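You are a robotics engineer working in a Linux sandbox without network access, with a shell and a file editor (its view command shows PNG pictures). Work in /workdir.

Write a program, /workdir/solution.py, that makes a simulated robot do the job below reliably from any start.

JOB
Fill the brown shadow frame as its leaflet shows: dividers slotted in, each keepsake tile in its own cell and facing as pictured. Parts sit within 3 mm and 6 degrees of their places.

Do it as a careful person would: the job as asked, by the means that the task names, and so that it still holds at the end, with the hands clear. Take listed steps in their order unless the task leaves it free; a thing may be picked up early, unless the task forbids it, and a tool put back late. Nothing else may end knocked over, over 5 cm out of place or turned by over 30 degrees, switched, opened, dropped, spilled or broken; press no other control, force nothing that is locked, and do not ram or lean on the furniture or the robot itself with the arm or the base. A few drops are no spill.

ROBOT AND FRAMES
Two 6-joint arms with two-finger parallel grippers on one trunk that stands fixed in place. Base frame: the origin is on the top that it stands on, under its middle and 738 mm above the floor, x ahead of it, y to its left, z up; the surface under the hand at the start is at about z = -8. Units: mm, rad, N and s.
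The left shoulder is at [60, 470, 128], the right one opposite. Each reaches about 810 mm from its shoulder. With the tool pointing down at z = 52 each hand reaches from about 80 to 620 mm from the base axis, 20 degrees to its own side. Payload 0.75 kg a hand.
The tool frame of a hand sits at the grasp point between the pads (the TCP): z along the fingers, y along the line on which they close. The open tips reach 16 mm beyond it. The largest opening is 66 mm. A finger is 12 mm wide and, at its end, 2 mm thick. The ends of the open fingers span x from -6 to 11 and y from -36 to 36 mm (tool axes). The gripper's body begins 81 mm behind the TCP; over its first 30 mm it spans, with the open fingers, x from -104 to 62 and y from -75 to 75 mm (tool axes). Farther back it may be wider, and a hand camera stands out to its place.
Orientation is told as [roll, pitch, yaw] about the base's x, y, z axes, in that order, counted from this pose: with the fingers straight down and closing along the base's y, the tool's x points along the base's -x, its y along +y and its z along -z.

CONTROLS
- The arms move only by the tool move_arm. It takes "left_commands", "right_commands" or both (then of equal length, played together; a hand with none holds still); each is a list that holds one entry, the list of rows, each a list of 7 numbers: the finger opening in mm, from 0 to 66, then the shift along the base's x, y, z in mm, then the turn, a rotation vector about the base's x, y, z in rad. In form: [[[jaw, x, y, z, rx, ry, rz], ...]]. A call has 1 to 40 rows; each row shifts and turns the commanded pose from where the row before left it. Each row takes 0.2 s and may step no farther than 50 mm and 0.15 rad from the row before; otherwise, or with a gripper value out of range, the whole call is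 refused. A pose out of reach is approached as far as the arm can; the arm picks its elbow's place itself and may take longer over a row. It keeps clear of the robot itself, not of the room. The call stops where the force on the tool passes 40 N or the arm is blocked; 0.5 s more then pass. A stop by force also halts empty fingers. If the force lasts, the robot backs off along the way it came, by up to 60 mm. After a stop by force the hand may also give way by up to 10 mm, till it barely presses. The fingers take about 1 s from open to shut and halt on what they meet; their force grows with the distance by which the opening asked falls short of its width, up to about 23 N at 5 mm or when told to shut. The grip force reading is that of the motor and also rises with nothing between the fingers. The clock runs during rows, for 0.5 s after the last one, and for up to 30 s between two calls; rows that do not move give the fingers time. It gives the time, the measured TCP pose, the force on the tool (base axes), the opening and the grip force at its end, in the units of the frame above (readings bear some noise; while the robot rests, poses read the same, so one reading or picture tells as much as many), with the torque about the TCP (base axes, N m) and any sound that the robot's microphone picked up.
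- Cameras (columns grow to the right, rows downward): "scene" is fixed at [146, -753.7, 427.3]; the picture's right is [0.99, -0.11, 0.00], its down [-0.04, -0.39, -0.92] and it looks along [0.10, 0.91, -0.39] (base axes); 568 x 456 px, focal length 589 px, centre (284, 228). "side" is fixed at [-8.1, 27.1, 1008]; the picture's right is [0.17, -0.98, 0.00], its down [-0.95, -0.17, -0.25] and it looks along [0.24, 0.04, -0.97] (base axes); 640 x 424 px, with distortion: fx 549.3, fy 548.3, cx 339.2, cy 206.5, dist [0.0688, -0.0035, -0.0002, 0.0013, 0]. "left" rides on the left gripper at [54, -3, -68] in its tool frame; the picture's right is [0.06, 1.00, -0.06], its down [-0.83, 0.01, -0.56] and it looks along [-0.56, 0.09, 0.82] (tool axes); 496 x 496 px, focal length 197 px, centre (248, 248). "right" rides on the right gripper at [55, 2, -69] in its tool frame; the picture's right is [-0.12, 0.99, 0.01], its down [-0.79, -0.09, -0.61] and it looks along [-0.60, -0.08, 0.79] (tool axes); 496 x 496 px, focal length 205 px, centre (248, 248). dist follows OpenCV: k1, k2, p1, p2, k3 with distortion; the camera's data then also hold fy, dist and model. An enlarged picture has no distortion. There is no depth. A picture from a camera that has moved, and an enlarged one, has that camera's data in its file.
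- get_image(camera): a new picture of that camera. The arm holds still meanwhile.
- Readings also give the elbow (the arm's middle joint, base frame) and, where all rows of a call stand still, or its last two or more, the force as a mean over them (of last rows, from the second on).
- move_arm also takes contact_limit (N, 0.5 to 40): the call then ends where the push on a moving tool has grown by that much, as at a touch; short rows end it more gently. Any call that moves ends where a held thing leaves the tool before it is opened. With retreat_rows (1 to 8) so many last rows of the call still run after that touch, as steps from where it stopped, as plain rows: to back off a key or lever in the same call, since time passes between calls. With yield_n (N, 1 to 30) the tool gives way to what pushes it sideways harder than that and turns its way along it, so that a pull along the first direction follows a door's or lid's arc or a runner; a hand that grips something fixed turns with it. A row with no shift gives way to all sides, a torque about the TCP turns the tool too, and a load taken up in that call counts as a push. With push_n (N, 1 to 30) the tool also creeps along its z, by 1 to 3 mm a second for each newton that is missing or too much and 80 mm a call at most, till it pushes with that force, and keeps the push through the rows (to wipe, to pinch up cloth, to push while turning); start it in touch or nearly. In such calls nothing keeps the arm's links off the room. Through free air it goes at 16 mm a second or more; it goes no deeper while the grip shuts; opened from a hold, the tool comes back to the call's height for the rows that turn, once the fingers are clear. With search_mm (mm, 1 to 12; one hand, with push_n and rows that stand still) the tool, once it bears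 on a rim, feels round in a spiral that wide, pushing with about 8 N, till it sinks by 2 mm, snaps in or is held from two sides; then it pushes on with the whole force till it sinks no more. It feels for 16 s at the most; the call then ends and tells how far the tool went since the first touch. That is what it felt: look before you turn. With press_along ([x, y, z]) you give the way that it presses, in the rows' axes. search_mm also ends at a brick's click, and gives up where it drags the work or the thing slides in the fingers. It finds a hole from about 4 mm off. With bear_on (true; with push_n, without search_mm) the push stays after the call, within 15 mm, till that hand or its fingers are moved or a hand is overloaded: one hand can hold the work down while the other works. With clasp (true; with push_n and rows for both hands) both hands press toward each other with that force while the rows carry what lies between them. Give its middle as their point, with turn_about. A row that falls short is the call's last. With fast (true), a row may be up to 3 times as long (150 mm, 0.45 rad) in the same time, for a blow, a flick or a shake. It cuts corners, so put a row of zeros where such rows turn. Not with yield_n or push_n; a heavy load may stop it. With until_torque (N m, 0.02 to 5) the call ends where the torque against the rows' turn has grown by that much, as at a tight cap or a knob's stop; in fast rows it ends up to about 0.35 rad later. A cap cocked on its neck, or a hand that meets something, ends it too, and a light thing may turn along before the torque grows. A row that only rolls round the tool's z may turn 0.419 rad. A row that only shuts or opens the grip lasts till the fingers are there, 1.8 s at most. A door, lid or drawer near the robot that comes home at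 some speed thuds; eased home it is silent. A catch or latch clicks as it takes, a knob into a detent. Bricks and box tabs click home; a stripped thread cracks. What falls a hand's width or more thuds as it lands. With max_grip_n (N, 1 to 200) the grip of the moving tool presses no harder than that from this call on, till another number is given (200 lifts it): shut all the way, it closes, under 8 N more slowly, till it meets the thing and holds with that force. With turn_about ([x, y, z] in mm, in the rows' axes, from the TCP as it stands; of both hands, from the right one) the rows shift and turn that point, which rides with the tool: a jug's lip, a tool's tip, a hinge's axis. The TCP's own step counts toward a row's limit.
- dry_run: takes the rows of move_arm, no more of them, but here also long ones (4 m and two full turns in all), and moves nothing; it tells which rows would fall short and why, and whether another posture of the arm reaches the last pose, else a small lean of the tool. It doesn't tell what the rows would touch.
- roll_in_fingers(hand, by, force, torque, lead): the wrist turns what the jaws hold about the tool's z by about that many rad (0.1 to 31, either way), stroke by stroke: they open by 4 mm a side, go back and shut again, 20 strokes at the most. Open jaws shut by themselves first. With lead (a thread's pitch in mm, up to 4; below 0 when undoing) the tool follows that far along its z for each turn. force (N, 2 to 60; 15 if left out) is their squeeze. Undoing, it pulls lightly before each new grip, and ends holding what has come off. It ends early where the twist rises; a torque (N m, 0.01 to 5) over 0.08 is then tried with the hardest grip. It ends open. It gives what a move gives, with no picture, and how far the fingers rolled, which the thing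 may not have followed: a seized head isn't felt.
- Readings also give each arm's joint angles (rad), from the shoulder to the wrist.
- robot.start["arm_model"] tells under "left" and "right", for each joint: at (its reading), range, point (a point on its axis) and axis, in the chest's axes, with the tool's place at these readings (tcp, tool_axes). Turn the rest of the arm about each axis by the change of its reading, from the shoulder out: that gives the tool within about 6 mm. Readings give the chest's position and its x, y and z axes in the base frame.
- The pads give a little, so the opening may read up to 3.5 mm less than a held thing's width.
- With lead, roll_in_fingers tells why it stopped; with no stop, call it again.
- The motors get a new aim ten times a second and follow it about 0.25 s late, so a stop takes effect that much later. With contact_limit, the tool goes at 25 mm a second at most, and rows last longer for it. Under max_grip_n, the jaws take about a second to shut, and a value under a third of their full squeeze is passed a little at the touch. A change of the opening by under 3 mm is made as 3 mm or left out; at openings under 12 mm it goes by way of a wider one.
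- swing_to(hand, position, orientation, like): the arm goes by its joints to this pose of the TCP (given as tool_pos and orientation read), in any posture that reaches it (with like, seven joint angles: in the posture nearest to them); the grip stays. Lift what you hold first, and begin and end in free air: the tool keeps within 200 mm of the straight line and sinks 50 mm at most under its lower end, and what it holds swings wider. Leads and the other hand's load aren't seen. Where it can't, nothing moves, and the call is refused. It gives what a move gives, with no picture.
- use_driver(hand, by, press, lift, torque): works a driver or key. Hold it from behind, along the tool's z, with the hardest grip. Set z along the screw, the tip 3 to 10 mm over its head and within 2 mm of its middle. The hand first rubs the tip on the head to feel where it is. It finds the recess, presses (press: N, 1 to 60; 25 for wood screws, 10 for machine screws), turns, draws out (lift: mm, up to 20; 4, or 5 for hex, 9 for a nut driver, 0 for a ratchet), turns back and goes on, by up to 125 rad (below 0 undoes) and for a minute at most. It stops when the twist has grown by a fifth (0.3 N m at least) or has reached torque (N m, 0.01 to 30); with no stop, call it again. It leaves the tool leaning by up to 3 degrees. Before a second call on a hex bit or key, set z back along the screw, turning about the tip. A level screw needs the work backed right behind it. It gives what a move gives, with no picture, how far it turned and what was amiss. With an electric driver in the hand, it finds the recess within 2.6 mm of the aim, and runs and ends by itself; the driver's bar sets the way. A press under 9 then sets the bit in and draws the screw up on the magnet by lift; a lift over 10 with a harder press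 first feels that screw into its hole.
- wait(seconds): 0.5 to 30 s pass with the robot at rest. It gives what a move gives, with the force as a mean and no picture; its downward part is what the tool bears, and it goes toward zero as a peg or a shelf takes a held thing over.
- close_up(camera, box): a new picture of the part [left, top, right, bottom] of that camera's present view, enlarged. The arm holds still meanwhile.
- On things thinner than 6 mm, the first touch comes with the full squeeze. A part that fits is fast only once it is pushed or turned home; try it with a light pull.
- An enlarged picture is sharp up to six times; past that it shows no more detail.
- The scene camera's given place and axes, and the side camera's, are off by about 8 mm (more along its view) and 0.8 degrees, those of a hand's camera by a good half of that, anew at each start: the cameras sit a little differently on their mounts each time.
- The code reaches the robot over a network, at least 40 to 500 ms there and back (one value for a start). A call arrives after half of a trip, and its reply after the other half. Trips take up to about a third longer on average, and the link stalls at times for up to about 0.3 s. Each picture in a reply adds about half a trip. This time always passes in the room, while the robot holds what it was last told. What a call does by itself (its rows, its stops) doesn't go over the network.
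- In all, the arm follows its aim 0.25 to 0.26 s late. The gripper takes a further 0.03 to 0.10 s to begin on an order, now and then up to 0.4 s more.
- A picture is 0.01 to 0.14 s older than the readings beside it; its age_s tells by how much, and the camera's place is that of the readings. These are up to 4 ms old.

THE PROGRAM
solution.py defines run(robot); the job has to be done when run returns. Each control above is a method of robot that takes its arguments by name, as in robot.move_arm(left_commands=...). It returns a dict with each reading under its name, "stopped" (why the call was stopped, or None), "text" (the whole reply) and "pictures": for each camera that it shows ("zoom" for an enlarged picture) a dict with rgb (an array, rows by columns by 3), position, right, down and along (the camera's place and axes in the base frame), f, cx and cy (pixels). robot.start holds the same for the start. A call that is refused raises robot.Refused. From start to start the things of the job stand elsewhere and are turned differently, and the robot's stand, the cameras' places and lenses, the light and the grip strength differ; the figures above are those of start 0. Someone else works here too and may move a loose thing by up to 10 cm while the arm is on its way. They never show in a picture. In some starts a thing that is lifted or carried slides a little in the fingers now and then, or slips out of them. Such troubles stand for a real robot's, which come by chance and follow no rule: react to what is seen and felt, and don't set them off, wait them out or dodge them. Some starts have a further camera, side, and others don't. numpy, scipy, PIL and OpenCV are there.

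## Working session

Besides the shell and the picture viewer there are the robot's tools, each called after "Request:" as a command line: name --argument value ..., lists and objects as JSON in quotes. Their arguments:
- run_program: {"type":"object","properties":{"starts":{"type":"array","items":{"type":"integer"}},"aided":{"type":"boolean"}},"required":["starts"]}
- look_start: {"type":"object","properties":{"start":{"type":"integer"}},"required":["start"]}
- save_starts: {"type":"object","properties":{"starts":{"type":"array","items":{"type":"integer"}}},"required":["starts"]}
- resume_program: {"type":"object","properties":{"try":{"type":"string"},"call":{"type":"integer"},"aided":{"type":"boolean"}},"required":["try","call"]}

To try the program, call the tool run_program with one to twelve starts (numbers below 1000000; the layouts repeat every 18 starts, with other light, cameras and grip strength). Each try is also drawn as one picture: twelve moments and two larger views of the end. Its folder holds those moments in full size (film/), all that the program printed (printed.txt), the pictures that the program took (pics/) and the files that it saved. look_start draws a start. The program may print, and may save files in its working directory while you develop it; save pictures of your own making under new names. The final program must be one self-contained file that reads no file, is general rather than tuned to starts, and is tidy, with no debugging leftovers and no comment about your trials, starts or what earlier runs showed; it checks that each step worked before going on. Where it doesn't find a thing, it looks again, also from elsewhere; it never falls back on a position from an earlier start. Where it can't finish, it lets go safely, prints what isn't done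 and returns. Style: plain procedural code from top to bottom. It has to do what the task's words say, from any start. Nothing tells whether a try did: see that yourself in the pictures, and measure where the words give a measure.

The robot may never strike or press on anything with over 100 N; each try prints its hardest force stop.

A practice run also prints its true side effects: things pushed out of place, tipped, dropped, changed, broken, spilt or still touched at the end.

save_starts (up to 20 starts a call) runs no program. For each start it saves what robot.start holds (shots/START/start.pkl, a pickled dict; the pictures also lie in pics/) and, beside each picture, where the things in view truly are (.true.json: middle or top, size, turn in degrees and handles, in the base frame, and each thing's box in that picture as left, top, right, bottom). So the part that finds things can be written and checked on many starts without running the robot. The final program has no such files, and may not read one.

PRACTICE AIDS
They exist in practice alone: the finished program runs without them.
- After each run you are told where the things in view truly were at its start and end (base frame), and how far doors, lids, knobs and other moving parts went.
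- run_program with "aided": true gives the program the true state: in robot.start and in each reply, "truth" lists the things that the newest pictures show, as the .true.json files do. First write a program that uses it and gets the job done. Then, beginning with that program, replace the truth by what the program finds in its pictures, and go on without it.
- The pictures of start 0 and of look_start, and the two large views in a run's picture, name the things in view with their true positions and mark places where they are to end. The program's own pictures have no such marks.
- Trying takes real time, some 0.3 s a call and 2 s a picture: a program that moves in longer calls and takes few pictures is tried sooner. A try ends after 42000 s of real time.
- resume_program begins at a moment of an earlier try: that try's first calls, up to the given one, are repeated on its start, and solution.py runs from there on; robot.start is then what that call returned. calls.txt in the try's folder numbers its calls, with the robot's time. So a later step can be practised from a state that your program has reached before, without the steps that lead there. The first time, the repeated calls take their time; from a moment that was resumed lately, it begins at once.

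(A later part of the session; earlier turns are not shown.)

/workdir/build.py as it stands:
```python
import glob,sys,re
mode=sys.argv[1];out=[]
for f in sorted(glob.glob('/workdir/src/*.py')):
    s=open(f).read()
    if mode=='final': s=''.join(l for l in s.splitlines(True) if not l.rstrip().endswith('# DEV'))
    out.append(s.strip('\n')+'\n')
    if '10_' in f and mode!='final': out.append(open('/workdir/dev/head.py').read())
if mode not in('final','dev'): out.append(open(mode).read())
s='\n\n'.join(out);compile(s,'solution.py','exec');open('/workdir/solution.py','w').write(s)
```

```bash
cd /workdir && cat src/60_moves.py src/65_finding.py src/70_grips.py
```

```text
# ---------------------------------------------------------------- moving clear of things

STANDS = np.array([(0, 0, 10, 55), (0, 0, 60, 42)] + [(-10 - 0.42 * h, 0, 100 + h, 24 + 0.2 * h) for h in range(0, 420, 30)]
                  + [(60, y, z, r) for y in (-470, 470) for z, r in ((30, 72), (120, 55))])


def clearance(world, tool):
    """How far the hand, as a set of balls, stays from the robot's own stands and from the leaflet."""
    points = apply(tool, HAND[:, :3])
    gaps = (norm(points[:, None] - STANDS[:, :3], axis=2) - STANDS[:, 3]).min(1)
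    if world.get("leaflet"):
        local = apply(inv(world["leaflet"]["pose"] @ SHEET), points)
        outside = np.c_[np.abs(local[:, :2]) - SHEET_HALF - 12, local[:, 2]]
        gaps = np.minimum(gaps, norm(np.maximum(outside, 0), axis=1))
    return (gaps - HAND[:, 3]).min()


def raised(arm, tool, height):
    """The pose at that height or above, moved out from the shoulder or in toward it as far as the arm needs."""
    outward = unit((tool[:3, 3] - arm["points"][1]) * (1, 1, 0))
    for out in (0, 20, -20, 40, -40, 60, 90, 120):
        goal = shift(*(out * outward + (0, 0, max(0, height - tool[2, 3])))) @ tool
        if joints_for(arm, goal) is not None:
            return goal
    return tool


def arm_room(world, arm, q):
    """What is left of the margins round an arm: to the stands, the leaflet, the wall and the other arm."""
    mine, theirs = balls(arm, q), balls(arm["other"], arm["other"]["q"])
    gap = (norm(mine[:, None, :3] - theirs[:, :3], axis=2) - mine[:, 3:] - theirs[:, 3]).min()
    return min(clearance(world, forward(arm, q + arm["offset"])[0]), elbow_room(arm, q) + 12, gap - world["gap"])


def route_room(world, arm, route):
    joints = [arm["q"]] + [joints_for(arm, goal) for goal in route]
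    if any(q is None for q in joints):
        return -np.inf
    return min(arm_room(world, arm, q) for a, b in zip(joints, joints[1:]) for q in line_of_joints(arm, a, b, 25))


def travel(world, arm, goal):
    """Rise above the things on the table, go across, by a detour if need be, and come down to the goal."""
    now, height = tool_pose(arm), world["table"] + 105
    up = [raised(arm, now, height)] if now[2, 3] < height - 10 else []
    down = [raised(arm, goal, height)] if goal[2, 3] < height - 10 else []
    detours = [[pointing_down(x, y * arm["side"], z, 0)] for x, y, z in ((210, 170, height), (230, 200, 250))]
    for detour in [[]] + detours:
        route = up + detour + down + [goal]
        if route_room(world, arm, route) > min(3, arm_room(world, arm, arm["q"]) - 3):
            return all(glide(arm, stop) for stop in route)
    log("no route", arm["name"], now[:3, 3], goal[:3, 3])  # DEV
    return False


def park(world, arm):
    goal = pointing_down(300, 370 * arm["side"], 275, 0)
    return norm(difference(goal, tool_pose(arm))[:3]) < 30 or travel(world, arm, goal)


def visit(world, points, offset, margin=12, arms=None, alone=True):
    """Bring a camera as near as may be to an offset from these points, and take their picture. None if no hand can."""
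    target, steps = points.mean(0), (0, -40, 40, -85, 85, -135, 135, -200, 200)
    options = [(arm, target + offset + step) for arm in arms or world["arms"].values() for step in grid(steps, steps, (0, 70))]
    options.sort(key=lambda option: norm(option[1] - target - offset) + 0.2 * norm(option[1] - option[0]["command"][:3, 3]))
    for arm, eye in options:
        goal = facing(arm, eye, target, 0)
        if eye[1] * arm["side"] > -70 and clearance(world, goal) > 15 and joints_for(arm, goal) is not None:
            if (not alone or park(world, arm["other"])) and travel(world, arm, goal):
                return look(arm, points, margin)
    return None
# ---------------------------------------------------------------- finding the things

ON_TABLE = (4, 4, 1.5, 0.006, 0.006, 0.06)
CELL = np.array([57.1, 45.1])
TABLE_PLACES = grid(np.linspace(50, 490, 4), np.linspace(-370, 370, 6))
TWELVE_TURNS = np.arange(12) * np.pi / 12
SURVEY = [(270, 190, 420, 200), (200, 190, 260, 270), (140, 190, 90, 200), (190, 150, 230, 0)]
USUAL_POSTURES = [(STAND_HEIGHT, False), (0, False), (0, True)]
ALL_POSTURES = USUAL_POSTURES + [(STAND_HEIGHT, True), (16, True), (RIM, True)]


def others_of(world, thing):
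    return [other for other in [world["frame"], world["stand"]] + world["loose"] if other and other is not thing]


def lies_over(point, thing, margin):
    """Whether a point lies over the frame or the stand, or within a margin round it."""
    half = corners(dict(thing, pose=np.eye(4))).max(0)
    return bool(np.all(np.abs(apply(inv(thing["pose"]), point))[:2] < half[:2] + margin))


def square_round(point, half):
    return point + half * grid((-1, 1), (-1, 1), (0,))


def survey(world):
    """Pictures of the whole table from both hands, from other places each time."""
    views, change = [], world["surveys"] % 3
    world["surveys"] += 1
    for arm, (x, y, target_x, target_y) in itertools.product(world["arms"].values(), SURVEY):
        eye = np.array([x + 8 * change, (y - 45 * change) * arm["side"], 370 - 15 * change])
        if park(world, arm["other"]) and travel(world, arm, facing(arm, eye, (target_x, target_y * arm["side"], 0), 0)):
            views.append(look(arm))
    return views


def find_frame(world):
    """Find the frame and calibrate the arms on it. Gives the survey's views as calibrated, or None."""
    views = survey(world)
    for guess in spot(views, make_thing("frame", shift(0, 0, world["table"]), 1.0), TABLE_PLACES, TWELVE_TURNS, 7):
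        view = visit(world, square_round(guess["pose"][:3, 3], 150), (-30, 0, 340))
        found = view and locate([view], guess, [], np.repeat((20, 0.08), 3), 60, 0.25)
        log("frame", guess["likeness"], found and found["score"])  # DEV
        if found and found["score"] > 0.7 and found["count"] > 300:
            world["frame"] = calibrate(world, dict(guess, pose=levelled(world, found["pose"])))
            break
    if not world["frame"]:
        return None
    world["table"], world["scale"] = world["frame"]["pose"][2, 3], world["frame"]["scale"]
    for view in views:
        arm = world["arms"][view["arm"]]
        view["pose"] = forward(arm, view["q"] + arm["offset"])[0] @ arm["mount"]
    return views


def levelled(world, where):
    return shift(*where[:2, 3], world["table"]) @ spin(0, 0, yaw_of(where))


def relocate(world, thing, arms=None):
    """Measure the frame or the stand anew; it may have been pushed aside."""
    for offset in ((-20, 0, 330), (-70, 70, 330), (-70, -70, 330)):
        view = visit(world, square_round(thing["pose"][:3, 3], 190), offset, arms=arms)
        guess = dict(thing, pose=levelled(world, thing["pose"]))
        for guess in distinct(scan(view, guess, [], 120, np.linspace(-0.9, 0.9, 15), 5), 3) if view else []:
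            found = locate([view], guess, [], ON_TABLE, 10, 0.1)
            log("relocate", thing["kind"], view["n"], guess["likeness"], found["score"], d6(found["pose"], thing["pose"]))  # DEV
            if found["score"] > 0.5 and found["count"] > 150:
                thing["pose"] = found["pose"]
                return True
    return False


def find_stand(world, views):
    stand = make_thing("stand", shift(0, 0, world["table"]), world["scale"])
    return next((guess for guess in spot(views, stand, TABLE_PLACES, TWELVE_TURNS, 7) if relocate(world, guess)), None)


def find_leaflet(world, views):
    foot = make_thing("leaflet foot", shift(0, 0, world["table"]), 1.0)
    guesses = spot(views, foot, grid((330, 470), np.linspace(-220, 370, 5)), np.linspace(-2.3, -0.8, 16), 7)
    fits = [locate(views, make_thing("leaflet", guess["pose"], 1.0), [], (15, 15, 2, 0.01, 0.01, 0.1), 45, 0.1) for guess in guesses]
    log("leaflet", [round(found["score"], 2) for found in fits])  # DEV
    return max((found for found in fits if found["score"] > 0.25), key=lambda found: found["score"], default=None)


def tile_top(kind):
    """A grid of points on a tile as seen from straight above, and their colours."""
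    eye = np.array([0, 0, 1e5])
    ways = unit(grid(np.arange(-24, 24.1, 0.5), np.arange(-18, 18.1, 0.5), (0,)) - eye)
    depth, colour = cast([make_thing(kind, np.eye(4), 1.0)], eye, ways)
    return (eye + ways * depth[:, None]).reshape(97, 73, 3), colour.reshape(97, 73, 3)


def same_way(first, second, points):
    """Above 0 where the keepsake faces the same way in two pictures of a tile's top, below 0 where it is turned round."""
    keepsake = np.maximum(points, points[::-1, ::-1])[..., 2] > BASE_HEIGHT + 1
    inner = cv2.erode(keepsake.astype(np.uint8), np.ones((7, 7))) > 0
    a, b = (cv2.GaussianBlur(tones(picture) - tones(picture[::-1, ::-1]), (0, 0), 2) for picture in (first, second))
    return float(unit(a[inner].ravel()) @ unit(b[inner].ravel()))


def read_plan(view, plan):
    """Each tile's place in the frame and its picture, in the leaflet's order: row by row from the top."""
    def drawn(points):
        return sample(view["image"], pixels(view, apply(placement(plan), points * (1, 1, 0))))

    paper = np.median(drawn(grid(range(-80, 81, 8), (-82, 82), (0,))[None])[0], axis=0)
    seats = [shift(*(CELL * (i, j)), FLOOR) for j in (1, 0, -1) for i in (1, 0, -1)]
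    costs, readings = np.zeros((len(seats), len(BASE_COLOURS))), {}
    for (row, seat), (column, kind) in itertools.product(enumerate(seats), enumerate(BASE_COLOURS)):
        points, colours = tile_top(kind)
        seat = seat @ HALF_TURN if same_way(drawn(apply(seat, points)), colours, points) < -0.1 else seat
        picture = drawn(apply(seat, points)) * PAPER / paper
        costs[row, column] = norm(tones(picture) - tones(colours), axis=2).mean()
        readings[row, column] = kind, dict(seat=seat, picture=picture)
    chosen = linear_sum_assignment(costs)
    log("plan", costs[chosen], *[f"{readings[k][0]}{k[0]}/{yaw_of(readings[k][1]['seat']):.0f}" for k in zip(*chosen)])  # DEV
    return dict(readings[key] for key in zip(*chosen)) if costs[chosen].max() < 0.45 else None


def read_leaflet(world):
    """Look closely at the leaflet's picture from above and read it. None if it can't be made out."""
    leaflet = world["leaflet"]["pose"]
    plan = make_thing("plan", leaflet @ PLAN, PLAN_SCALE)
    paper = [backdrop(plan["pose"] @ shift(0, 0, -80), PAPER)]
    for offset in ((0, -200, 220), (70, -220, 170)):
        view = visit(world, corners(plan), leaflet[:3, :3] @ offset, 22)
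        found = view and locate([view], plan, paper, (15, 15, 15, 0.1, 0.1, 0.1), 25, 0.06, plan["pose"])
        reading = found and found["score"] > 0.65 and read_plan(view, found)
        if reading:
            return reading
    return None


def spot_tile(world, views, kind):
    return spot(views, make_thing(kind, shift(0, 0, world["table"]), world["scale"]), TABLE_PLACES, TWELVE_TURNS, 2.5)


def fit_tile(world, view, guess):
    """The tile near a guess in a close view: on the table, or level or askew on the frame or the stand."""
    fixed, place = [world["frame"], world["stand"]], guess["pose"][:3, 3]
    fits, rests = [], (0, 12, RIM) if any(lies_over(place, thing, 25) for thing in fixed) else (0,)
    for rest in rests:
        tile = dict(guess, pose=shift(*place[:2], world["table"] + rest))
        leans = [(0, 0), (0.4, 0), (-0.4, 0), (0, 0.35), (0, -0.35)] if rest == 12 else [(0, 0)]
        for tile, lean in itertools.product(distinct(scan(view, tile, [], 35, np.arange(36) * np.pi / 18, 1.5), 1), leans):
            tile = dict(tile, pose=tile["pose"] @ shift(0, 0, 18) @ spin(*lean, 0) @ shift(0, 0, -18))
            fits.append(locate([view], tile, [], (8, 8, 10, 0.2, 0.2, 0.1) if rest else ON_TABLE, 5, 0.15))
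        if fits and fits[0]["score"] > 0.7:
            break
    return max(fits, key=lambda found: found["score"], default=None)


def inspect_tile(world, guess):
    """The tile as measured from close by, facing as the leaflet's picture of it does. None if it isn't there."""
    points, drawn = tile_top(guess["kind"])[0], world["plan"][guess["kind"]]["picture"]
    best, surest = None, -1
    for offset in ((-50, 0, 255), (-40, 110, 240), (-40, -110, 240)):
        view = visit(world, square_round(middle_of(guess), 42), offset)
        tile = view and fit_tile(world, view, guess)
        log("tile", guess["kind"], view and view["n"], tile and (round(tile["score"], 2), tile["count"], d6(tile["pose"])))  # DEV
        if not tile or tile["score"] < 0.5 or tile["count"] < 80:
            break
        ways = [tile, locate([view], dict(tile, pose=tile["pose"] @ HALF_TURN), [], ON_TABLE, 3, 0.05)]
        tops = [sample(view["image"], pixels(view, apply(placement(way), points))) for way in ways]
        merits = [3 * way["score"] + same_way(top, drawn, points) for way, top in zip(ways, tops)]
        log("  facing", np.array(merits))  # DEV
        if np.ptp(merits) > surest:
            guess = best = ways[int(np.argmax(merits))]
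            surest = np.ptp(merits)
        if surest > 0.7 or guess["kind"] == "spool":
            break
    return best


def find_tile(world, kind):
    """Look for a tile where it was last seen, then all over the table."""
    guesses = [thing for thing in world["loose"] if thing["kind"] == kind]
    world["loose"] = [thing for thing in world["loose"] if thing["kind"] != kind]
    for again in range(3):
        for guess in spot_tile(world, survey(world), kind) if again else guesses:
            tile = inspect_tile(world, make_thing(kind, guess["pose"], world["scale"]))
            if tile:
                world["loose"].append(tile)
                return [tile]
    return []


def dividers_in(world, views, place, postures):
    """The loose dividers that two views show round a place. A posture is a height to rest on, and whether flat or not."""
    scale, frame, stand, found = world["scale"], world["frame"], world["stand"], []
    seen = [divider for rest, flat in postures
            for divider in distinct(stripes(views, np.r_[place[:2], world["table"] + rest * scale], flat, scale), 6)]
    for divider in sorted(seen, key=lambda divider: -divider["likeness"]):
        starts = [divider["pose"]] + [divider["pose"] @ shift(0, 0, DIVIDER_HEIGHT * scale) @ spin(np.pi, 0, 0)] * is_flat(divider)
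        middle, lifted = middle_of(divider), divider["pose"][2, 3] > world["table"] + 4
        if is_flat(divider):
            borne = not lifted or lies_over(middle, stand, 40) or lies_over(middle, frame, 40)
        else:
            borne = lifted == lies_over(middle, stand, 1) and not lies_over(middle, frame, 3)
        if not borne or any(same_place(divider, other) for other in found):
            continue
        axes = shift(*middle_of(divider)) @ spin(0, 0, yaw_of(divider["pose"]))
        doubt = (4, 4, 3, 0.04, 0.04 if is_flat(divider) else 0.01, 0.05)
        best = max((locate(views, dict(divider, pose=start), [stand, frame] + found, doubt, (8, 2), 0.01, axes) for start in starts),
                   key=lambda fitted: fitted["score"])
        log("  divider", best["kind"], is_flat(best), round(best["likeness"]), round(best["score"], 2), best["count"], middle_of(best))  # DEV
        if best["score"] > 0.5 and best["count"] > 150:
            found.append(best)
    return found


def find_dividers(world, kind):
    """The loose dividers of a kind: those known for sure, else those seen where one was lost, at the stand or elsewhere."""
    def known(sure):
        return [thing for thing in world["loose"] if thing["kind"] == kind and thing["sure"] == sure]

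    lost = [middle_of(thing)[:2] for thing in known(False)]
    if lost and not known(True):
        relocate(world, world["stand"])
    places = lost + [world["stand"]["pose"][:2, 3], world["frame"]["pose"][:2, 3]] + list(grid((130, 330), (340, 170, 0, -200)))
    for number, place in enumerate(places):
        if known(True):
            break
        area = square_round(np.r_[place, world["table"] + 15], 135)
        views = [visit(world, area, offset, 0) for offset in ((-70, -25, 300), (70, 25, 300))]
        if all(views):
            found = dividers_in(world, views, place, ALL_POSTURES if lost or number else USUAL_POSTURES)
            world["loose"] = [thing for thing in world["loose"] if thing["kind"] not in HALF_LENGTH]
            world["loose"] += [dict(divider, sure=True) for divider in found]
    return known(True)
# ---------------------------------------------------------------- choosing a grip

GRIP_DEPTH, FLAT_DEPTH, HOVER = 13.0, 4.0, 32.0
QUARTER = np.pi / 2
STAR_POINTS = QUARTER + np.arange(5) * 0.4 * np.pi
# Where each part can be pinched: x, y, the direction in which the fingers close, the width there, and a cost.
PINCHES = {"long": [(x, 0, QUARTER, 3, abs(x) / 25) for x in (0, -15, 15, -40, 40)],
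           "short": [(x, 0, QUARTER, 3, abs(x) / 20) for x in (0, -7, 7, -42, 42)],
           "spool": [(0, 0, angle, 22, abs(np.sin(2 * angle)) / 3) for angle in np.arange(4) * np.pi / 4],
           "heart": [(0, 5.8, 0, 30.7, 0), (0, 0.5, QUARTER, 26, 1.5)],
           "star": [(2.6 * np.cos(angle), 2.6 * np.sin(angle) - 1.45, angle, 28, 0) for angle in STAR_POINTS],
           "photo": [(0, 0, 0, 33.7, 0), (0, 0, QUARTER, 25.7, 0)],
           "truck": [(-1, 0, QUARTER, 17.3, 0)]}


def pinch_pose(place, closing, tilt):
    """The tool pose with the fingertips at a place, leaning about the level line along which they close."""
    return shift(*place) @ spin(0, 0, closing - QUARTER) @ spin(0, tilt, 0) @ pose(DOWN, 0) @ shift(-PAD_X, 0, -TIP_Z)


def finger_room(things, tool, opening):
    """How far the fingers stay from the edges of these things."""
    edges = [apply(inv(tool) @ placement(thing), part["edges"][:, :3]) for thing in things for part in thing["shape"]]
    x, y, z = np.vstack(edges).T
    back = TIP_Z - z
    gaps = [x - PAD_X - 5 - 0.195 * back, PAD_X - 5 - 0.365 * back - x, np.abs(y) - opening / 2 - 1.7 - 0.44 * back, 2 - 3 * back]
    return np.max(gaps, axis=0).min()


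def pose_cost(world, arm, part, tool, opening):
    """How awkward it is to grip or let go of a part with the tool there; infinite where that can't be done."""
    above = shift(0, 0, HOVER) @ tool
    room = min(clearance(world, tool), clearance(world, above))
    q = joints_for(arm, tool) if room > 6 else None
    if q is None or joints_for(arm, shift(0, 0, 8) @ above) is None:
        return np.inf
    tight = [(5 - finger_room(others_of(world, part), tool, opening)) / 2, (25 - room) / 12, (0.9 - q[2]) / 0.2,
             (0.8 - q[4]) / 0.3, (abs(q[5]) - 1.8) / 0.7]
    return np.sum(np.maximum(tight, 0) ** 2) + 0.1 * abs(q[5])


def grip_options(world, part):
    """The ways in which the arms can grip a part: from above, or by its edges if it is a divider that lies flat."""
    options, scale, kind = [], part["scale"], part["kind"]
    if is_flat(part):
        roll = -QUARTER * np.sign(part["pose"][2, 1])
        level = shift(0, 0, DIVIDER_HEIGHT * scale / 2) @ spin(roll, 0, 0) @ shift(0, 0, -FLAT_DEPTH)
        pinches = [(end * (HALF_LENGTH[kind] - x), 0, QUARTER, DIVIDER_HEIGHT, x / 30) for end in (-1, 1) for x in (14, 26)]
    else:
        level, pinches = shift(0, 0, TILE_HEIGHTS.get(kind, DIVIDER_HEIGHT) * scale - GRIP_DEPTH), PINCHES[kind]
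    choices = itertools.product(world["arms"].values(), pinches, (0, np.pi), (0, -0.25, 0.25, -0.5, 0.5))
    for arm, (x, y, closing, width, cost), flip, tilt in choices:
        grip = level @ pinch_pose((x * scale, y * scale, 0), closing + flip, tilt)
        opening = width * scale + (10 if kind in HALF_LENGTH else 16)
        cost += 4 * abs(tilt) + world["variety"] * world["random"].random()
        cost += pose_cost(world, arm, part, part["pose"] @ grip, opening)
        if np.isfinite(cost):
            options.append(dict(arm=arm, part=part, grip=grip, width=width * scale, opening=opening, cost=cost))
    return options


def best_move(world, options, places):
    """Of these grips and these places for the part, the pair that suits best, or None."""
    best, least = None, np.inf
    for option, place in itertools.product(sorted(options, key=lambda option: option["cost"]), places):
        if option["cost"] < least:
            cost = option["cost"] + pose_cost(world, option["arm"], option["part"], place @ option["grip"], option["width"])
            if cost < least:
                best, least = dict(option, place=place, cost=cost), cost
    return best


def free_places(world, part):
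    """Upright poses for a part on the bare table, those nearest to the middle of both arms' reach first."""
    taken = np.ones((700, 1000), np.uint8)
    for thing in others_of(world, part) + [world["leaflet"]]:
        cv2.fillConvexPoly(taken, cv2.convexHull((corners(thing)[:, 1::-1] + (500, 0)).astype(np.int32)), 0)
    room = cv2.distanceTransform(taken, cv2.DIST_L2, 3)
    spine = np.outer(np.linspace(-1, 1, 9), (HALF_LENGTH.get(part["kind"], 8), 0, 0))
    places = [shift(x, y, world["table"]) @ spin(0, 0, yaw)
              for x, y, yaw in grid(range(130, 400, 30), range(-240, 241, 30), QUARTER * np.arange(4))]
    places = [place for place in places if sample(room, apply(place, spine)[None, :, 1::-1] + (500, 0)).min() > 42]
    return sorted(places, key=lambda place: norm((place[:2, 3] - (220, 0)) * (0.5, 1)))
```

```bash
cd /workdir && cat src/75_handling.py src/80_inserting.py src/90_main.py
```

```text
# ---------------------------------------------------------------- picking up and setting down

TILE_GRIP, EDGE_GRIP, FULL_GRIP = 9, 14, 200
TIPS = np.array([(PAD_X, -15, TIP_Z), (PAD_X, 15, TIP_Z)])
PADS = shift(PAD_X, 0, 10) @ ON_EDGE


def holds(move):
    return abs(move["arm"]["opening"] - move["shut"]) < (1.2 if move["width"] < 6 else 5)


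def held_part(move):
    """The part, at the pose that it now has in the fingers."""
    move["part"]["pose"] = tool_pose(move["arm"]) @ move["held"]
    return move["part"]


def grasp(world, move):
    """Look at the part once more from just above it, then close the fingers on it. Tells whether they hold it."""
    arm, part, grip = move["arm"], move["part"], move["grip"]
    divider, flat = part["kind"] in HALF_LENGTH, is_flat(part)
    part["sure"], arm["jaw"] = False, 50.0
    if not travel(world, arm, part["pose"] @ grip @ shift(0, 0, -HOVER - 12 * flat)):
        return False
    view = look(arm, corners(part))
    axes = part["pose"] @ ON_EDGE if flat else part["pose"]
    found = locate([view], part, others_of(world, part), (3, 3, 1.5, 0.008, 0.008, 0.04), (30, 6) if divider else 7, 0.04, axes)
    log("hover", view["n"], round(found["score"], 2), found["count"], d6(found["pose"], part["pose"]))  # DEV
    if found["score"] < 0.5 or found["count"] < 40:
        return False
    part["pose"], arm["jaw"] = found["pose"], move["opening"]
    goal = part["pose"] @ grip
    settle(arm, goal @ shift(0, 0, -GRIP_DEPTH - 6), TIPS, (1.0, 1.5), 7)
    if not lower(arm, goal):
        return False
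    if not flat and norm(apply(tool_pose(arm), TIPS) - apply(goal, TIPS), axis=1).max() > 2:
        settle(arm, goal, TIPS, (1.2, 1.2), 3)
    miss = difference(inv(goal) @ tool_pose(arm) @ PADS, PADS)
    set_jaw(arm, 0, max_grip_n=EDGE_GRIP if flat else FULL_GRIP if divider else TILE_GRIP)
    set_jaw(arm, 0)
    move["held"] = inv(grip @ nudged(np.eye(4), miss * (1, 0, 1, 0, 1, 0), PADS[:3, 3]))
    move["shut"] = arm["opening"]
    log("shut", arm["opening"], round(move["width"], 1), miss)  # DEV
    world["holding"][arm["name"]] = move
    return max(0.8, move["width"] - 5.5) < arm["opening"] < move["width"] + 3


def let_go(world, move):
    """Open the fingers a little and draw the hand back."""
    arm = move["arm"]
    set_jaw(arm, max(arm["jaw"], move["width"] + 10), max_grip_n=FULL_GRIP)
    world["holding"].pop(arm["name"], None)
    return glide(arm, tool_pose(arm) @ shift(0, 0, -HOVER), 10)


def measure_hold(world, move, views, margin):
    """Measure the part in the fingers. Its old pose stays unless a new one fits better by the margin."""
    part, tool = held_part(move), tool_pose(move["arm"])
    others = others_of(world, part)
    doubt = (3, 3, 0.5, 0.008, 0.008, 0.08) if part["kind"] in HALF_LENGTH else (3, 2, 1.5, 0.02, 0.06, 0.06)
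    kept = fit(views, part, others, np.full(6, 1e-5), 1.0)
    found = locate(views, part, others, doubt, 7, 0.2, tool @ PADS)
    log("    hold", views[0]["n"], np.array([kept["score"], found["score"]]), found["count"], d6(found["pose"], part["pose"]))  # DEV
    if found["score"] > max(kept["score"] + margin, 0.3):
        move["held"] = inv(tool) @ found["pose"]
    return held_part(move)


def pick(world, move):
    """Grip a part and lift it. Tells whether it came along."""
    arm = move["arm"]
    log("== pick", move["part"]["kind"], arm["name"], round(move["cost"], 1), d6(move["grip"] @ pose(DOWN, 0)))  # DEV
    if not (park(world, arm["other"]) and grasp(world, move)):
        if arm["name"] in world["holding"]:
            let_go(world, move)
        return False
    lifted = glide(arm, shift(0, 0, HOVER) @ tool_pose(arm), 10) and holds(move)
    if lifted and move["part"]["kind"] in BASE_COLOURS:
        measure_hold(world, move, [look(arm, corners(held_part(move)))], 0)
    return lifted


def set_down(world, move, places):
    """Stand the held part in the first of these places that suits the arm, and let go of it."""
    arm = move["arm"]
    for goal in (place @ inv(move["held"]) for place in places):
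        if not holds(move):
            break
        if pose_cost(world, arm, move["part"], goal, move["width"]) < 30 and travel(world, arm, shift(0, 0, 25) @ goal):
            settle(arm, shift(0, 0, 10) @ goal, TIPS, (2, 1.5), 4)
            lower(arm, shift(0, 0, -2) @ goal)
            break
    held_part(move)
    log("set down", holds(move), move["part"]["pose"][:3, 3])  # DEV
    let_go(world, move)


def relay(world, options, seats):
    """Move a part to a place from which an arm can bring it to its seat."""
    part = min(options, key=lambda option: option["cost"])["part"]
    without = dict(world, loose=[thing for thing in world["loose"] if thing is not part])
    for place in free_places(world, part)[:90:3]:
        move = best_move(world, [option for option in options if option["part"] is part], [place])
        onward = move and move["cost"] < 12 and best_move(without, grip_options(without, dict(part, pose=place)), seats)
        if onward and onward["cost"] < 4:
            if pick(world, move):
                set_down(world, move, [place] + free_places(world, part))
            return True
    return False


def hand_over(world, options, seats):
    """Lift a divider that lies flat by its edges; the other hand takes it by its faces. Gives that hand's move, or None."""
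    giving = min(options, key=lambda option: option["cost"])
    giver, part, scale = giving["arm"], giving["part"], world["scale"]
    taker, plans = giver["other"], []
    meetings = [shift(x, 0, world["table"] + 130) @ spin(-taker["side"] * np.pi / 4, 0, 0) @ spin(0, 0, turn)
                for x in (200, 250, 300) for turn in (0, np.pi)]
    for meeting, flip in itertools.product(meetings, (0, np.pi)):
        grip = pinch_pose((-8 * np.sign(giving["grip"][0, 3]), 0, DIVIDER_HEIGHT * scale - GRIP_DEPTH), QUARTER + flip, 0)
        cost = pose_cost(world, giver, part, meeting @ giving["grip"], 0) + pose_cost(world, taker, part, meeting @ grip, 0)
        plans.append(dict(arm=taker, part=part, grip=grip, width=3 * scale, opening=30, cost=cost, meeting=meeting))
    taking, giving["from"] = best_move(world, plans, seats), part["pose"]
    if not (taking and pick(world, giving) and travel(world, giver, taking["meeting"] @ giving["grip"]) and holds(giving)):
        return None
    measure_hold(world, giving, [look(giver, corners(held_part(giving)))], 0)
    view = visit(world, corners(part), (-20, 120 * taker["side"], 230), arms=[taker], alone=False)
    if view:
        part["pose"] = locate([view], part, [], (4, 4, 4, 0.02, 0.02, 0.02), 12, 0.05)["pose"]
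    if not grasp(dict(world, gap=-10), taking):
        let_go(world, taking)
        return None
    let_go(world, giving)
    glide(giver, tool_pose(giver) @ shift(0, 0, -50))
    return taking if park(world, giver) and holds(taking) else None
# ---------------------------------------------------------------- inserting

DITHER = [(0, 0), (0, 0), (0, 0), (0.6, 0), (-0.6, 0), (0, 0.6), (0, -0.6), (0, 0), (1.1, 0.5), (-1.1, -0.5), (0.5, -1.1),
          (-0.5, 1.1), (0, 0)]


def feet(part):
    half = (HALF_LENGTH[part["kind"]], 1.5) if part["kind"] in HALF_LENGTH else (26.2, 20.2)
    return grid((-half[0], half[0]), (-half[1], half[1]), (0,)) * part["scale"]


def over_seat(world, move, height, aside=(0, 0)):
    """The tool pose that holds the part at a height over its seat."""
    return world["frame"]["pose"] @ move["seat"] @ shift(*aside, height) @ inv(move["held"])


def foot_offsets(world, part, seat):
    return apply(inv(world["frame"]["pose"] @ seat) @ part["pose"], feet(part)) - feet(part)


def height_over_seat(world, move):
    return foot_offsets(world, held_part(move), move["seat"])[:, 2].max()


def watch(world, move):
    """Bring the free hand to where it sees the whole divider over its seat from the side."""
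    helper, place = move["arm"]["other"], world["frame"]["pose"] @ move["seat"] @ shift(0, 0, 30)
    target, ends, options = place[:3, 3], apply(place, feet(move["part"])), []
    hand = apply(over_seat(world, move, 18), HAND[:, :3])
    for bearing, far, high in grid(helper["side"] * QUARTER + np.linspace(-1.3, 1.3, 13), (230, 290, 350), (150, 210)):
        eye = target + (far * np.cos(bearing), far * np.sin(bearing), high)
        hidden = (norm(np.cross(hand[:, None] - eye, unit(ends - eye)), axis=2) < HAND[:, 3:] + 10).any()
        goal = facing(helper, eye, target, bearing + np.pi)
        if clearance(world, goal) > 20 and (apply(goal, HAND[:, :3])[:, 2] - HAND[:, 3]).min() > world["table"] + 80:
            options.append((2 * np.cos(bearing - yaw_of(place)) ** 4 + far / 300 + 2 * hidden, goal))
    goals = [goal for _, goal in sorted(options, key=lambda option: option[0]) if joints_for(helper, goal) is not None]
    return any(travel(world, helper, goal) for goal in goals if arm_room(world, helper, joints_for(helper, goal)) > 12)


def register(world, views):
    """Measure the frame in the first view, and correct the other cameras to agree. Gives the views that show it."""
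    frame, good = world["frame"], []
    for view in views:
        start = dict(frame, pose=levelled(world, frame["pose"]))
        doubt, reach = ((3, 3, 3, 0.01, 0.01, 0.03), 12) if good else ((3, 3, 1.5, 0.005, 0.005, 0.03), 7)
        seen = locate([view], start, others_of(world, frame), doubt, reach, 0.04)
        log("    frame", view["n"], round(seen["score"], 2), seen["count"], d6(seen["pose"], frame["pose"]))  # DEV
        if seen["score"] < 0.55 or seen["count"] < 50:
            break
        if good:
            view["pose"] = frame["pose"] @ inv(seen["pose"]) @ view["pose"]
        else:
            frame["pose"] = seen["pose"]
        good.append(view)
    return good


def look_down(move):
    held_part(move)
    return look(move["arm"], apply(tool_pose(move["arm"]), grid((-15, 85), (-55, 55), (25,))))


def sight(world, move, watched, margin):
    """Measure the frame and the held part against each other. Tells whether the frame was seen."""
    arm, part = move["arm"], move["part"]
    views = [look_down(move)]
    if watched:
        views.append(look(arm["other"], np.vstack([corners(world["frame"]), corners(part)]), 6))
    views = register(world, views)
    if views:
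        measure_hold(world, move, views if part["kind"] in HALF_LENGTH else [look(arm, corners(part))], margin)
    log("  sight", d6(part["pose"], world["frame"]["pose"] @ move["seat"]), "held", d6(move["held"] @ np.eye(4), inv(move["grip"])))  # DEV
    return bool(views)


def sink(world, move, aside):
    """Take a part that has entered its seat down to the floor, rocking it where it sticks."""
    stalls = 0
    for _ in range(12):
        height = height_over_seat(world, move)
        if height < 1.2 or stalls > (4 if height > 3.5 else 1):
            break
        if not lower(move["arm"], over_seat(world, move, max(height - 8 - stalls, -3), aside), 0.003 * stalls):
            return False
        stalls = stalls + 1 if height_over_seat(world, move) > height - 2 else 0
        log("  sink", stalls, d6(move["part"]["pose"], world["frame"]["pose"] @ move["seat"]), move["arm"]["force"])  # DEV
    return height_over_seat(world, move) < 6


def insert(world, move):
    """Line the held part up over its seat and lower it; where it lands on an edge, lift it and try again."""
    arm, part = move["arm"], move["part"]
    rim, watched = (RIM - FLOOR) * world["scale"], None
    for _ in range(3):
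        if not (travel(world, arm, over_seat(world, move, rim + 32)) and holds(move)):
            return False
        if register(world, [look_down(move)]):
            watched = part["kind"] in HALF_LENGTH and watch(world, move)
            glide(arm, over_seat(world, move, rim + 12), 12)
            settle(arm, over_seat(world, move, rim + 6), apply(move["held"], feet(part)), (2, 2), 3)
            seen = sight(world, move, watched, 0 if watched else 0.08)
            for aside in DITHER:
                if not (seen and holds(move)):
                    break
                settle(arm, over_seat(world, move, rim + 3, aside), apply(move["held"], feet(part)), (0.55, 1.2), 9)
                log("  peck", aside, STEPS[-1][1], d6(held_part(move)["pose"], world["frame"]["pose"] @ move["seat"]))  # DEV
                lower(arm, over_seat(world, move, rim - 6, aside))
                seen = sight(world, move, watched, 0.08)
                if height_over_seat(world, move) < rim - 3 and sink(world, move, aside):
                    return True
            if seen:
                return False
        if not relocate(world, world["frame"], [arm]):
            return False
    return False


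def look_into_frame(world):
    """Two views of the frame from different sides, both in agreement with its pose."""
    frame = world["frame"]
    for _ in range(2):
        across = max((frame["pose"][:3, :3] @ (65, y, 0) for y in (-65, 65)), key=lambda way: abs(way[1]))
        views = [visit(world, corners(frame), side * across + (-20, 0, 280), 10) for side in (-1, 1)]
        views = register(world, [view for view in views if view])
        if views or not relocate(world, frame):
            break
    return views


def is_seated(world, views, part, seat):
    """Measure a part that was let go in the frame, and tell whether it sits in its seat."""
    starts = [world["frame"]["pose"] @ seat @ shift(0, 0, height) for height in (0, 5, 11)] + [part["pose"]]
    fits = [fit(views, dict(part, pose=start), others_of(world, part), (2, 2, 4, 0.03, 0.05, 0.03), 5) for start in starts]
    found = max(fits, key=lambda fitted: fitted["score"] + 0.05 * (fitted is fits[0]))
    part["pose"], part["sure"] = found["pose"], found["score"] > 0.4
    log("seated?", part["kind"], views and views[0]["n"], np.array([f["score"] for f in fits]), d6(found["pose"], world["frame"]["pose"] @ seat))  # DEV
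    return part["sure"] and np.abs(foot_offsets(world, part, seat)).max() < 3


def build_in(world, part):
    """From now on the part belongs to the frame's model: it hides and colours, but its edges aren't fitted."""
    frame = world["frame"]
    within = inv(placement(frame)) @ placement(part)
    frame["shape"] = frame["shape"] + [dict(piece, frame=within @ piece["frame"], edges=np.zeros((0, 6))) for piece in part["shape"]]
    world["loose"] = [thing for thing in world["loose"] if thing is not part]
# ---------------------------------------------------------------- the job


def make_world(robot):
    left, right = make_arm(robot, "left"), make_arm(robot, "right")
    left["other"], right["other"] = right, left
    return dict(arms=dict(left=left, right=right), holding={}, gap=35, table=-5.0, scale=1.0, frame=None, stand=None,
                leaflet=None, plan=None, loose=[], surveys=0, variety=0, random=np.random.default_rng(0))


def get_bearings(world):
    """Find the frame, read the leaflet, and see where the stand and the tiles are. Tells whether all that worked."""
    for _ in range(4):
        views = survey(world) if world["frame"] else find_frame(world)
        if not views:
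            continue
        if not world["plan"]:
            world["leaflet"] = find_leaflet(world, views)
            world["plan"] = world["leaflet"] and read_leaflet(world)
        world["stand"] = world["plan"] and find_stand(world, views)
        if world["stand"]:
            world["loose"] = [tile for kind in BASE_COLOURS for tile in spot_tile(world, views, kind)[:1]]
            return True
    return False


def steps_of(world):
    """What goes where, in the leaflet's order. A part that is the same both ways round has two seats."""
    steps = [("long", shift(0, side * GROOVE_Y, FLOOR)) for side in (-1, 1)]
    steps += [("short", shift(side * GROOVE_X, 0, FLOOR) @ spin(0, 0, QUARTER)) for side in (-1, 1)]
    steps += [(kind, reading["seat"]) for kind, reading in world["plan"].items()]
    steps = [(kind, pose(seat[:3, :3], seat[:3, 3] * world["scale"])) for kind, seat in steps]
    return [(kind, [seat, seat @ HALF_TURN] if kind in ("long", "short", "spool") else [seat]) for kind, seat in steps]


def empty_hands(world):
    for move in list(world["holding"].values()):
        if not holds(move):
            held_part(move)
        park(world, move["arm"]["other"])
        lying = [move["from"]] if "from" in move else []
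        set_down(world, move, lying + free_places(world, move["part"]))


def fetch(world, kind, seats):
    """Get a part of this kind into a hand that can reach its seat. Gives that move, or None if it takes another go."""
    parts = find_dividers(world, kind) if kind in HALF_LENGTH else find_tile(world, kind)
    places = [world["frame"]["pose"] @ seat for seat in seats]
    astray = [part for part in parts if lies_over(middle_of(part), world["frame"], 0)]
    parts = astray or [part for part in parts if not is_flat(part)] or parts
    options = [option for part in parts for option in grip_options(world, part)]
    if not options:
        return None
    if is_flat(options[0]["part"]):
        return hand_over(world, options, places)
    move = best_move(world, options, places)
    if (not move or move["cost"] > min(option["cost"] for option in options) + 6) and relay(world, options, places):
        return None
    return move if move and pick(world, move) else None


def put_in(world, kind, seats):
    """Bring a part of this kind to its seat, trying again in other ways till it is seen to sit there."""
    for attempt in range(7):
        world["variety"] = max(0, attempt - 1)
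        move = fetch(world, kind, seats)
        if move:
            move["seat"] = inv(world["frame"]["pose"]) @ move["place"]
            if insert(world, move):
                let_go(world, move)
                if is_seated(world, look_into_frame(world), move["part"], move["seat"]):
                    build_in(world, move["part"])
                    return True
        empty_hands(world)
    return False


def run(robot):
    world = make_world(robot)
    undone = ["long", "long", "short", "short"] + list(BASE_COLOURS)
    try:
        if get_bearings(world):
            for kind, seats in steps_of(world):
                if not put_in(world, kind, seats):
                    break
                undone.remove(kind)
        else:
            print("The frame, its leaflet or the dividers' stand could not be made out.")
    except robot.Refused as refusal:
        print("The robot refused a call:", refusal)
    empty_hands(world)
    for arm in 2 * list(world["arms"].values()):
        park(world, arm)
    names = [kind + (" divider" if kind in HALF_LENGTH else " tile") for kind in undone]
    print("Not in the frame: " + ", ".join(names) + "." if names else "The frame is filled as its leaflet shows.")
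    summary()  # DEV
```

```bash
cd /workdir && cat > dev/undef.py <<'E'
import dis,builtins,types,sys
src=open('/workdir/solution.py').read();code=compile(src,'s','exec');g={};exec(code,g)
used=set()
def walk(c):
    for i in dis.get_instructions(c):
        if i.opname in('LOAD_GLOBAL','LOAD_NAME'):
            used.add(i.argval)
            if i.argval not in g and not hasattr(builtins,i.argval): print('undefined',i.argval,'in',c.co_name)
    for k in c.co_consts:
        if isinstance(k,types.CodeType): walk(k)
walk(code)
print('unused',[k for k in g if k not in used and not k.startswith('__')])
E
python3 build.py dev && python3 dev/undef.py
```

```text
unused ['STAT', 'load_view', 'save', 'run']
```

Request:
run_program --starts '[9,1]'

```text
start 9: the program ran to its end; ended at 1064 s after 549 calls; force stops 0; side effects: none; picture: runs/021_start9/film.png
truly, at the start (base frame, mm): shadow frame middle [217.0, 81.0, 11.0], turned -86.0 degrees; long divider middle [172.0, 261.0, 16.0], turned -76.0 degrees; short divider middle [244.0, 279.0, 16.0], turned 104.0 degrees; long divider middle [192.0, 265.0, 16.0], turned -77.0 degrees; short divider middle [280.0, 288.0, 16.0], turned 104.0 degrees; toy truck tile middle [369.0, -119.0, 15.0], turned 70.0 degrees; thread spool tile middle [100.0, -49.0, 18.0], turned 0.0 degrees; heart tile middle [388.0, -245.0, 14.0], turned -5.0 degrees; star tile middle [256.0, -189.0, 14.0], turned 161.0 degrees; photo block tile middle [318.0, -397.0, 14.0], turned 6.0 degrees; frame leaflet middle [520.0, 153.0, 124.0], turned -90.0 degrees; divider stand middle [226.0, 274.0, 6.0], turned -76.0 degrees
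truly, at the end (base frame, mm): shadow frame middle [209.0, 79.0, 11.0], turned -84.0 degrees; long divider middle [229.0, 81.0, 13.0], turned -84.0 degrees; short divider middle [211.0, 53.0, 13.0], turned -174.0 degrees; long divider middle [188.0, 77.0, 13.0], turned -84.0 degrees; short divider middle [206.0, 105.0, 13.0], turned -174.0 degrees; toy truck tile middle [209.0, 78.0, 20.0], turned 96.0 degrees; thread spool tile middle [172.0, 22.0, 22.0], turned -84.0 degrees; heart tile middle [162.0, 127.0, 19.0], turned 95.0 degrees; star tile middle [256.0, 31.0, 19.0], turned 97.0 degrees; photo block tile middle [244.0, 136.0, 19.0], turned 96.0 degrees; divider stand middle [222.0, 274.0, 6.0], turned -75.0 degrees; title cover middle [358.0, -554.0, 15.0], turned -80.0 degrees; pink album page middle [262.0, -572.0, 16.0], turned -80.0 degrees; yellow album page middle [453.0, -537.0, 16.0], turned -80.0 degrees; frame leaflet middle [520.0, 153.0, 124.0], turned -90.0 degrees; page rest middle [371.0, -625.0, 6.0], turned -80.0 degrees
The frame is filled as its leaflet shows.
r loL.? loL.? shL.? shL.? heR.? spL.? trR.? phRv phL.? stR.? pics 116 cpu 89

start 1: the program ran to its end; ended at 1213 s after 615 calls; force stops 0; side effects: none; picture: runs/021_start1/film.png
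truly, at the start (base frame, mm): shadow frame middle [194.0, 36.0, 14.0], turned 14.0 degrees; long divider middle [177.0, 243.0, 19.0], turned -57.0 degrees; short divider middle [250.0, 290.0, 20.0], turned 123.0 degrees; long divider middle [213.0, 266.0, 19.0], turned -57.0 degrees; short divider middle [286.0, 313.0, 20.0], turned 136.0 degrees; toy truck tile middle [322.0, -186.0, 18.0], turned 9.0 degrees; thread spool tile middle [354.0, -294.0, 21.0], turned 73.0 degrees; heart tile middle [247.0, -330.0, 17.0], turned -117.0 degrees; star tile middle [411.0, -23.0, 17.0], turned -47.0 degrees; photo block tile middle [504.0, -176.0, 17.0], turned -15.0 degrees; divider stand middle [231.0, 278.0, 8.0], turned -57.0 degrees; frame leaflet middle [547.0, 76.0, 123.0], turned -77.0 degrees
truly, at the end (base frame, mm): shadow frame middle [191.0, 33.0, 14.0], turned 14.0 degrees; long divider middle [184.0, 56.0, 16.0], turned 14.0 degrees; short divider middle [221.0, 40.0, 16.0], turned 104.0 degrees; long divider middle [197.0, 9.0, 16.0], turned 14.0 degrees; short divider middle [161.0, 25.0, 16.0], turned 105.0 degrees; toy truck tile middle [190.0, 33.0, 24.0], turned 14.0 degrees; thread spool tile middle [119.0, 64.0, 27.0], turned -166.0 degrees; heart tile middle [238.0, 95.0, 23.0], turned 15.0 degrees; star tile middle [144.0, -30.0, 23.0], turned 14.0 degrees; photo block tile middle [262.0, 1.0, 23.0], turned 14.0 degrees; divider stand middle [229.0, 277.0, 8.0], turned -57.0 degrees; pink album page middle [375.0, -518.0, 18.0], turned -94.0 degrees; title cover middle [472.0, -525.0, 16.0], turned -94.0 degrees; page rest middle [466.0, -604.0, 7.0], turned -94.0 degrees; back cover middle [365.0, -676.0, 34.0], turned -94.0 degrees;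 yellow album page middle [568.0, -531.0, 18.0], turned -94.0 degrees
The frame is filled as its leaflet shows.
r loL...? loL.? shL.~? shL.? heR.? spR.? trR[STOP stopped in row 7 (right hand): the ]v trR.? phR.? stR.? pics 138 cpu 118
```

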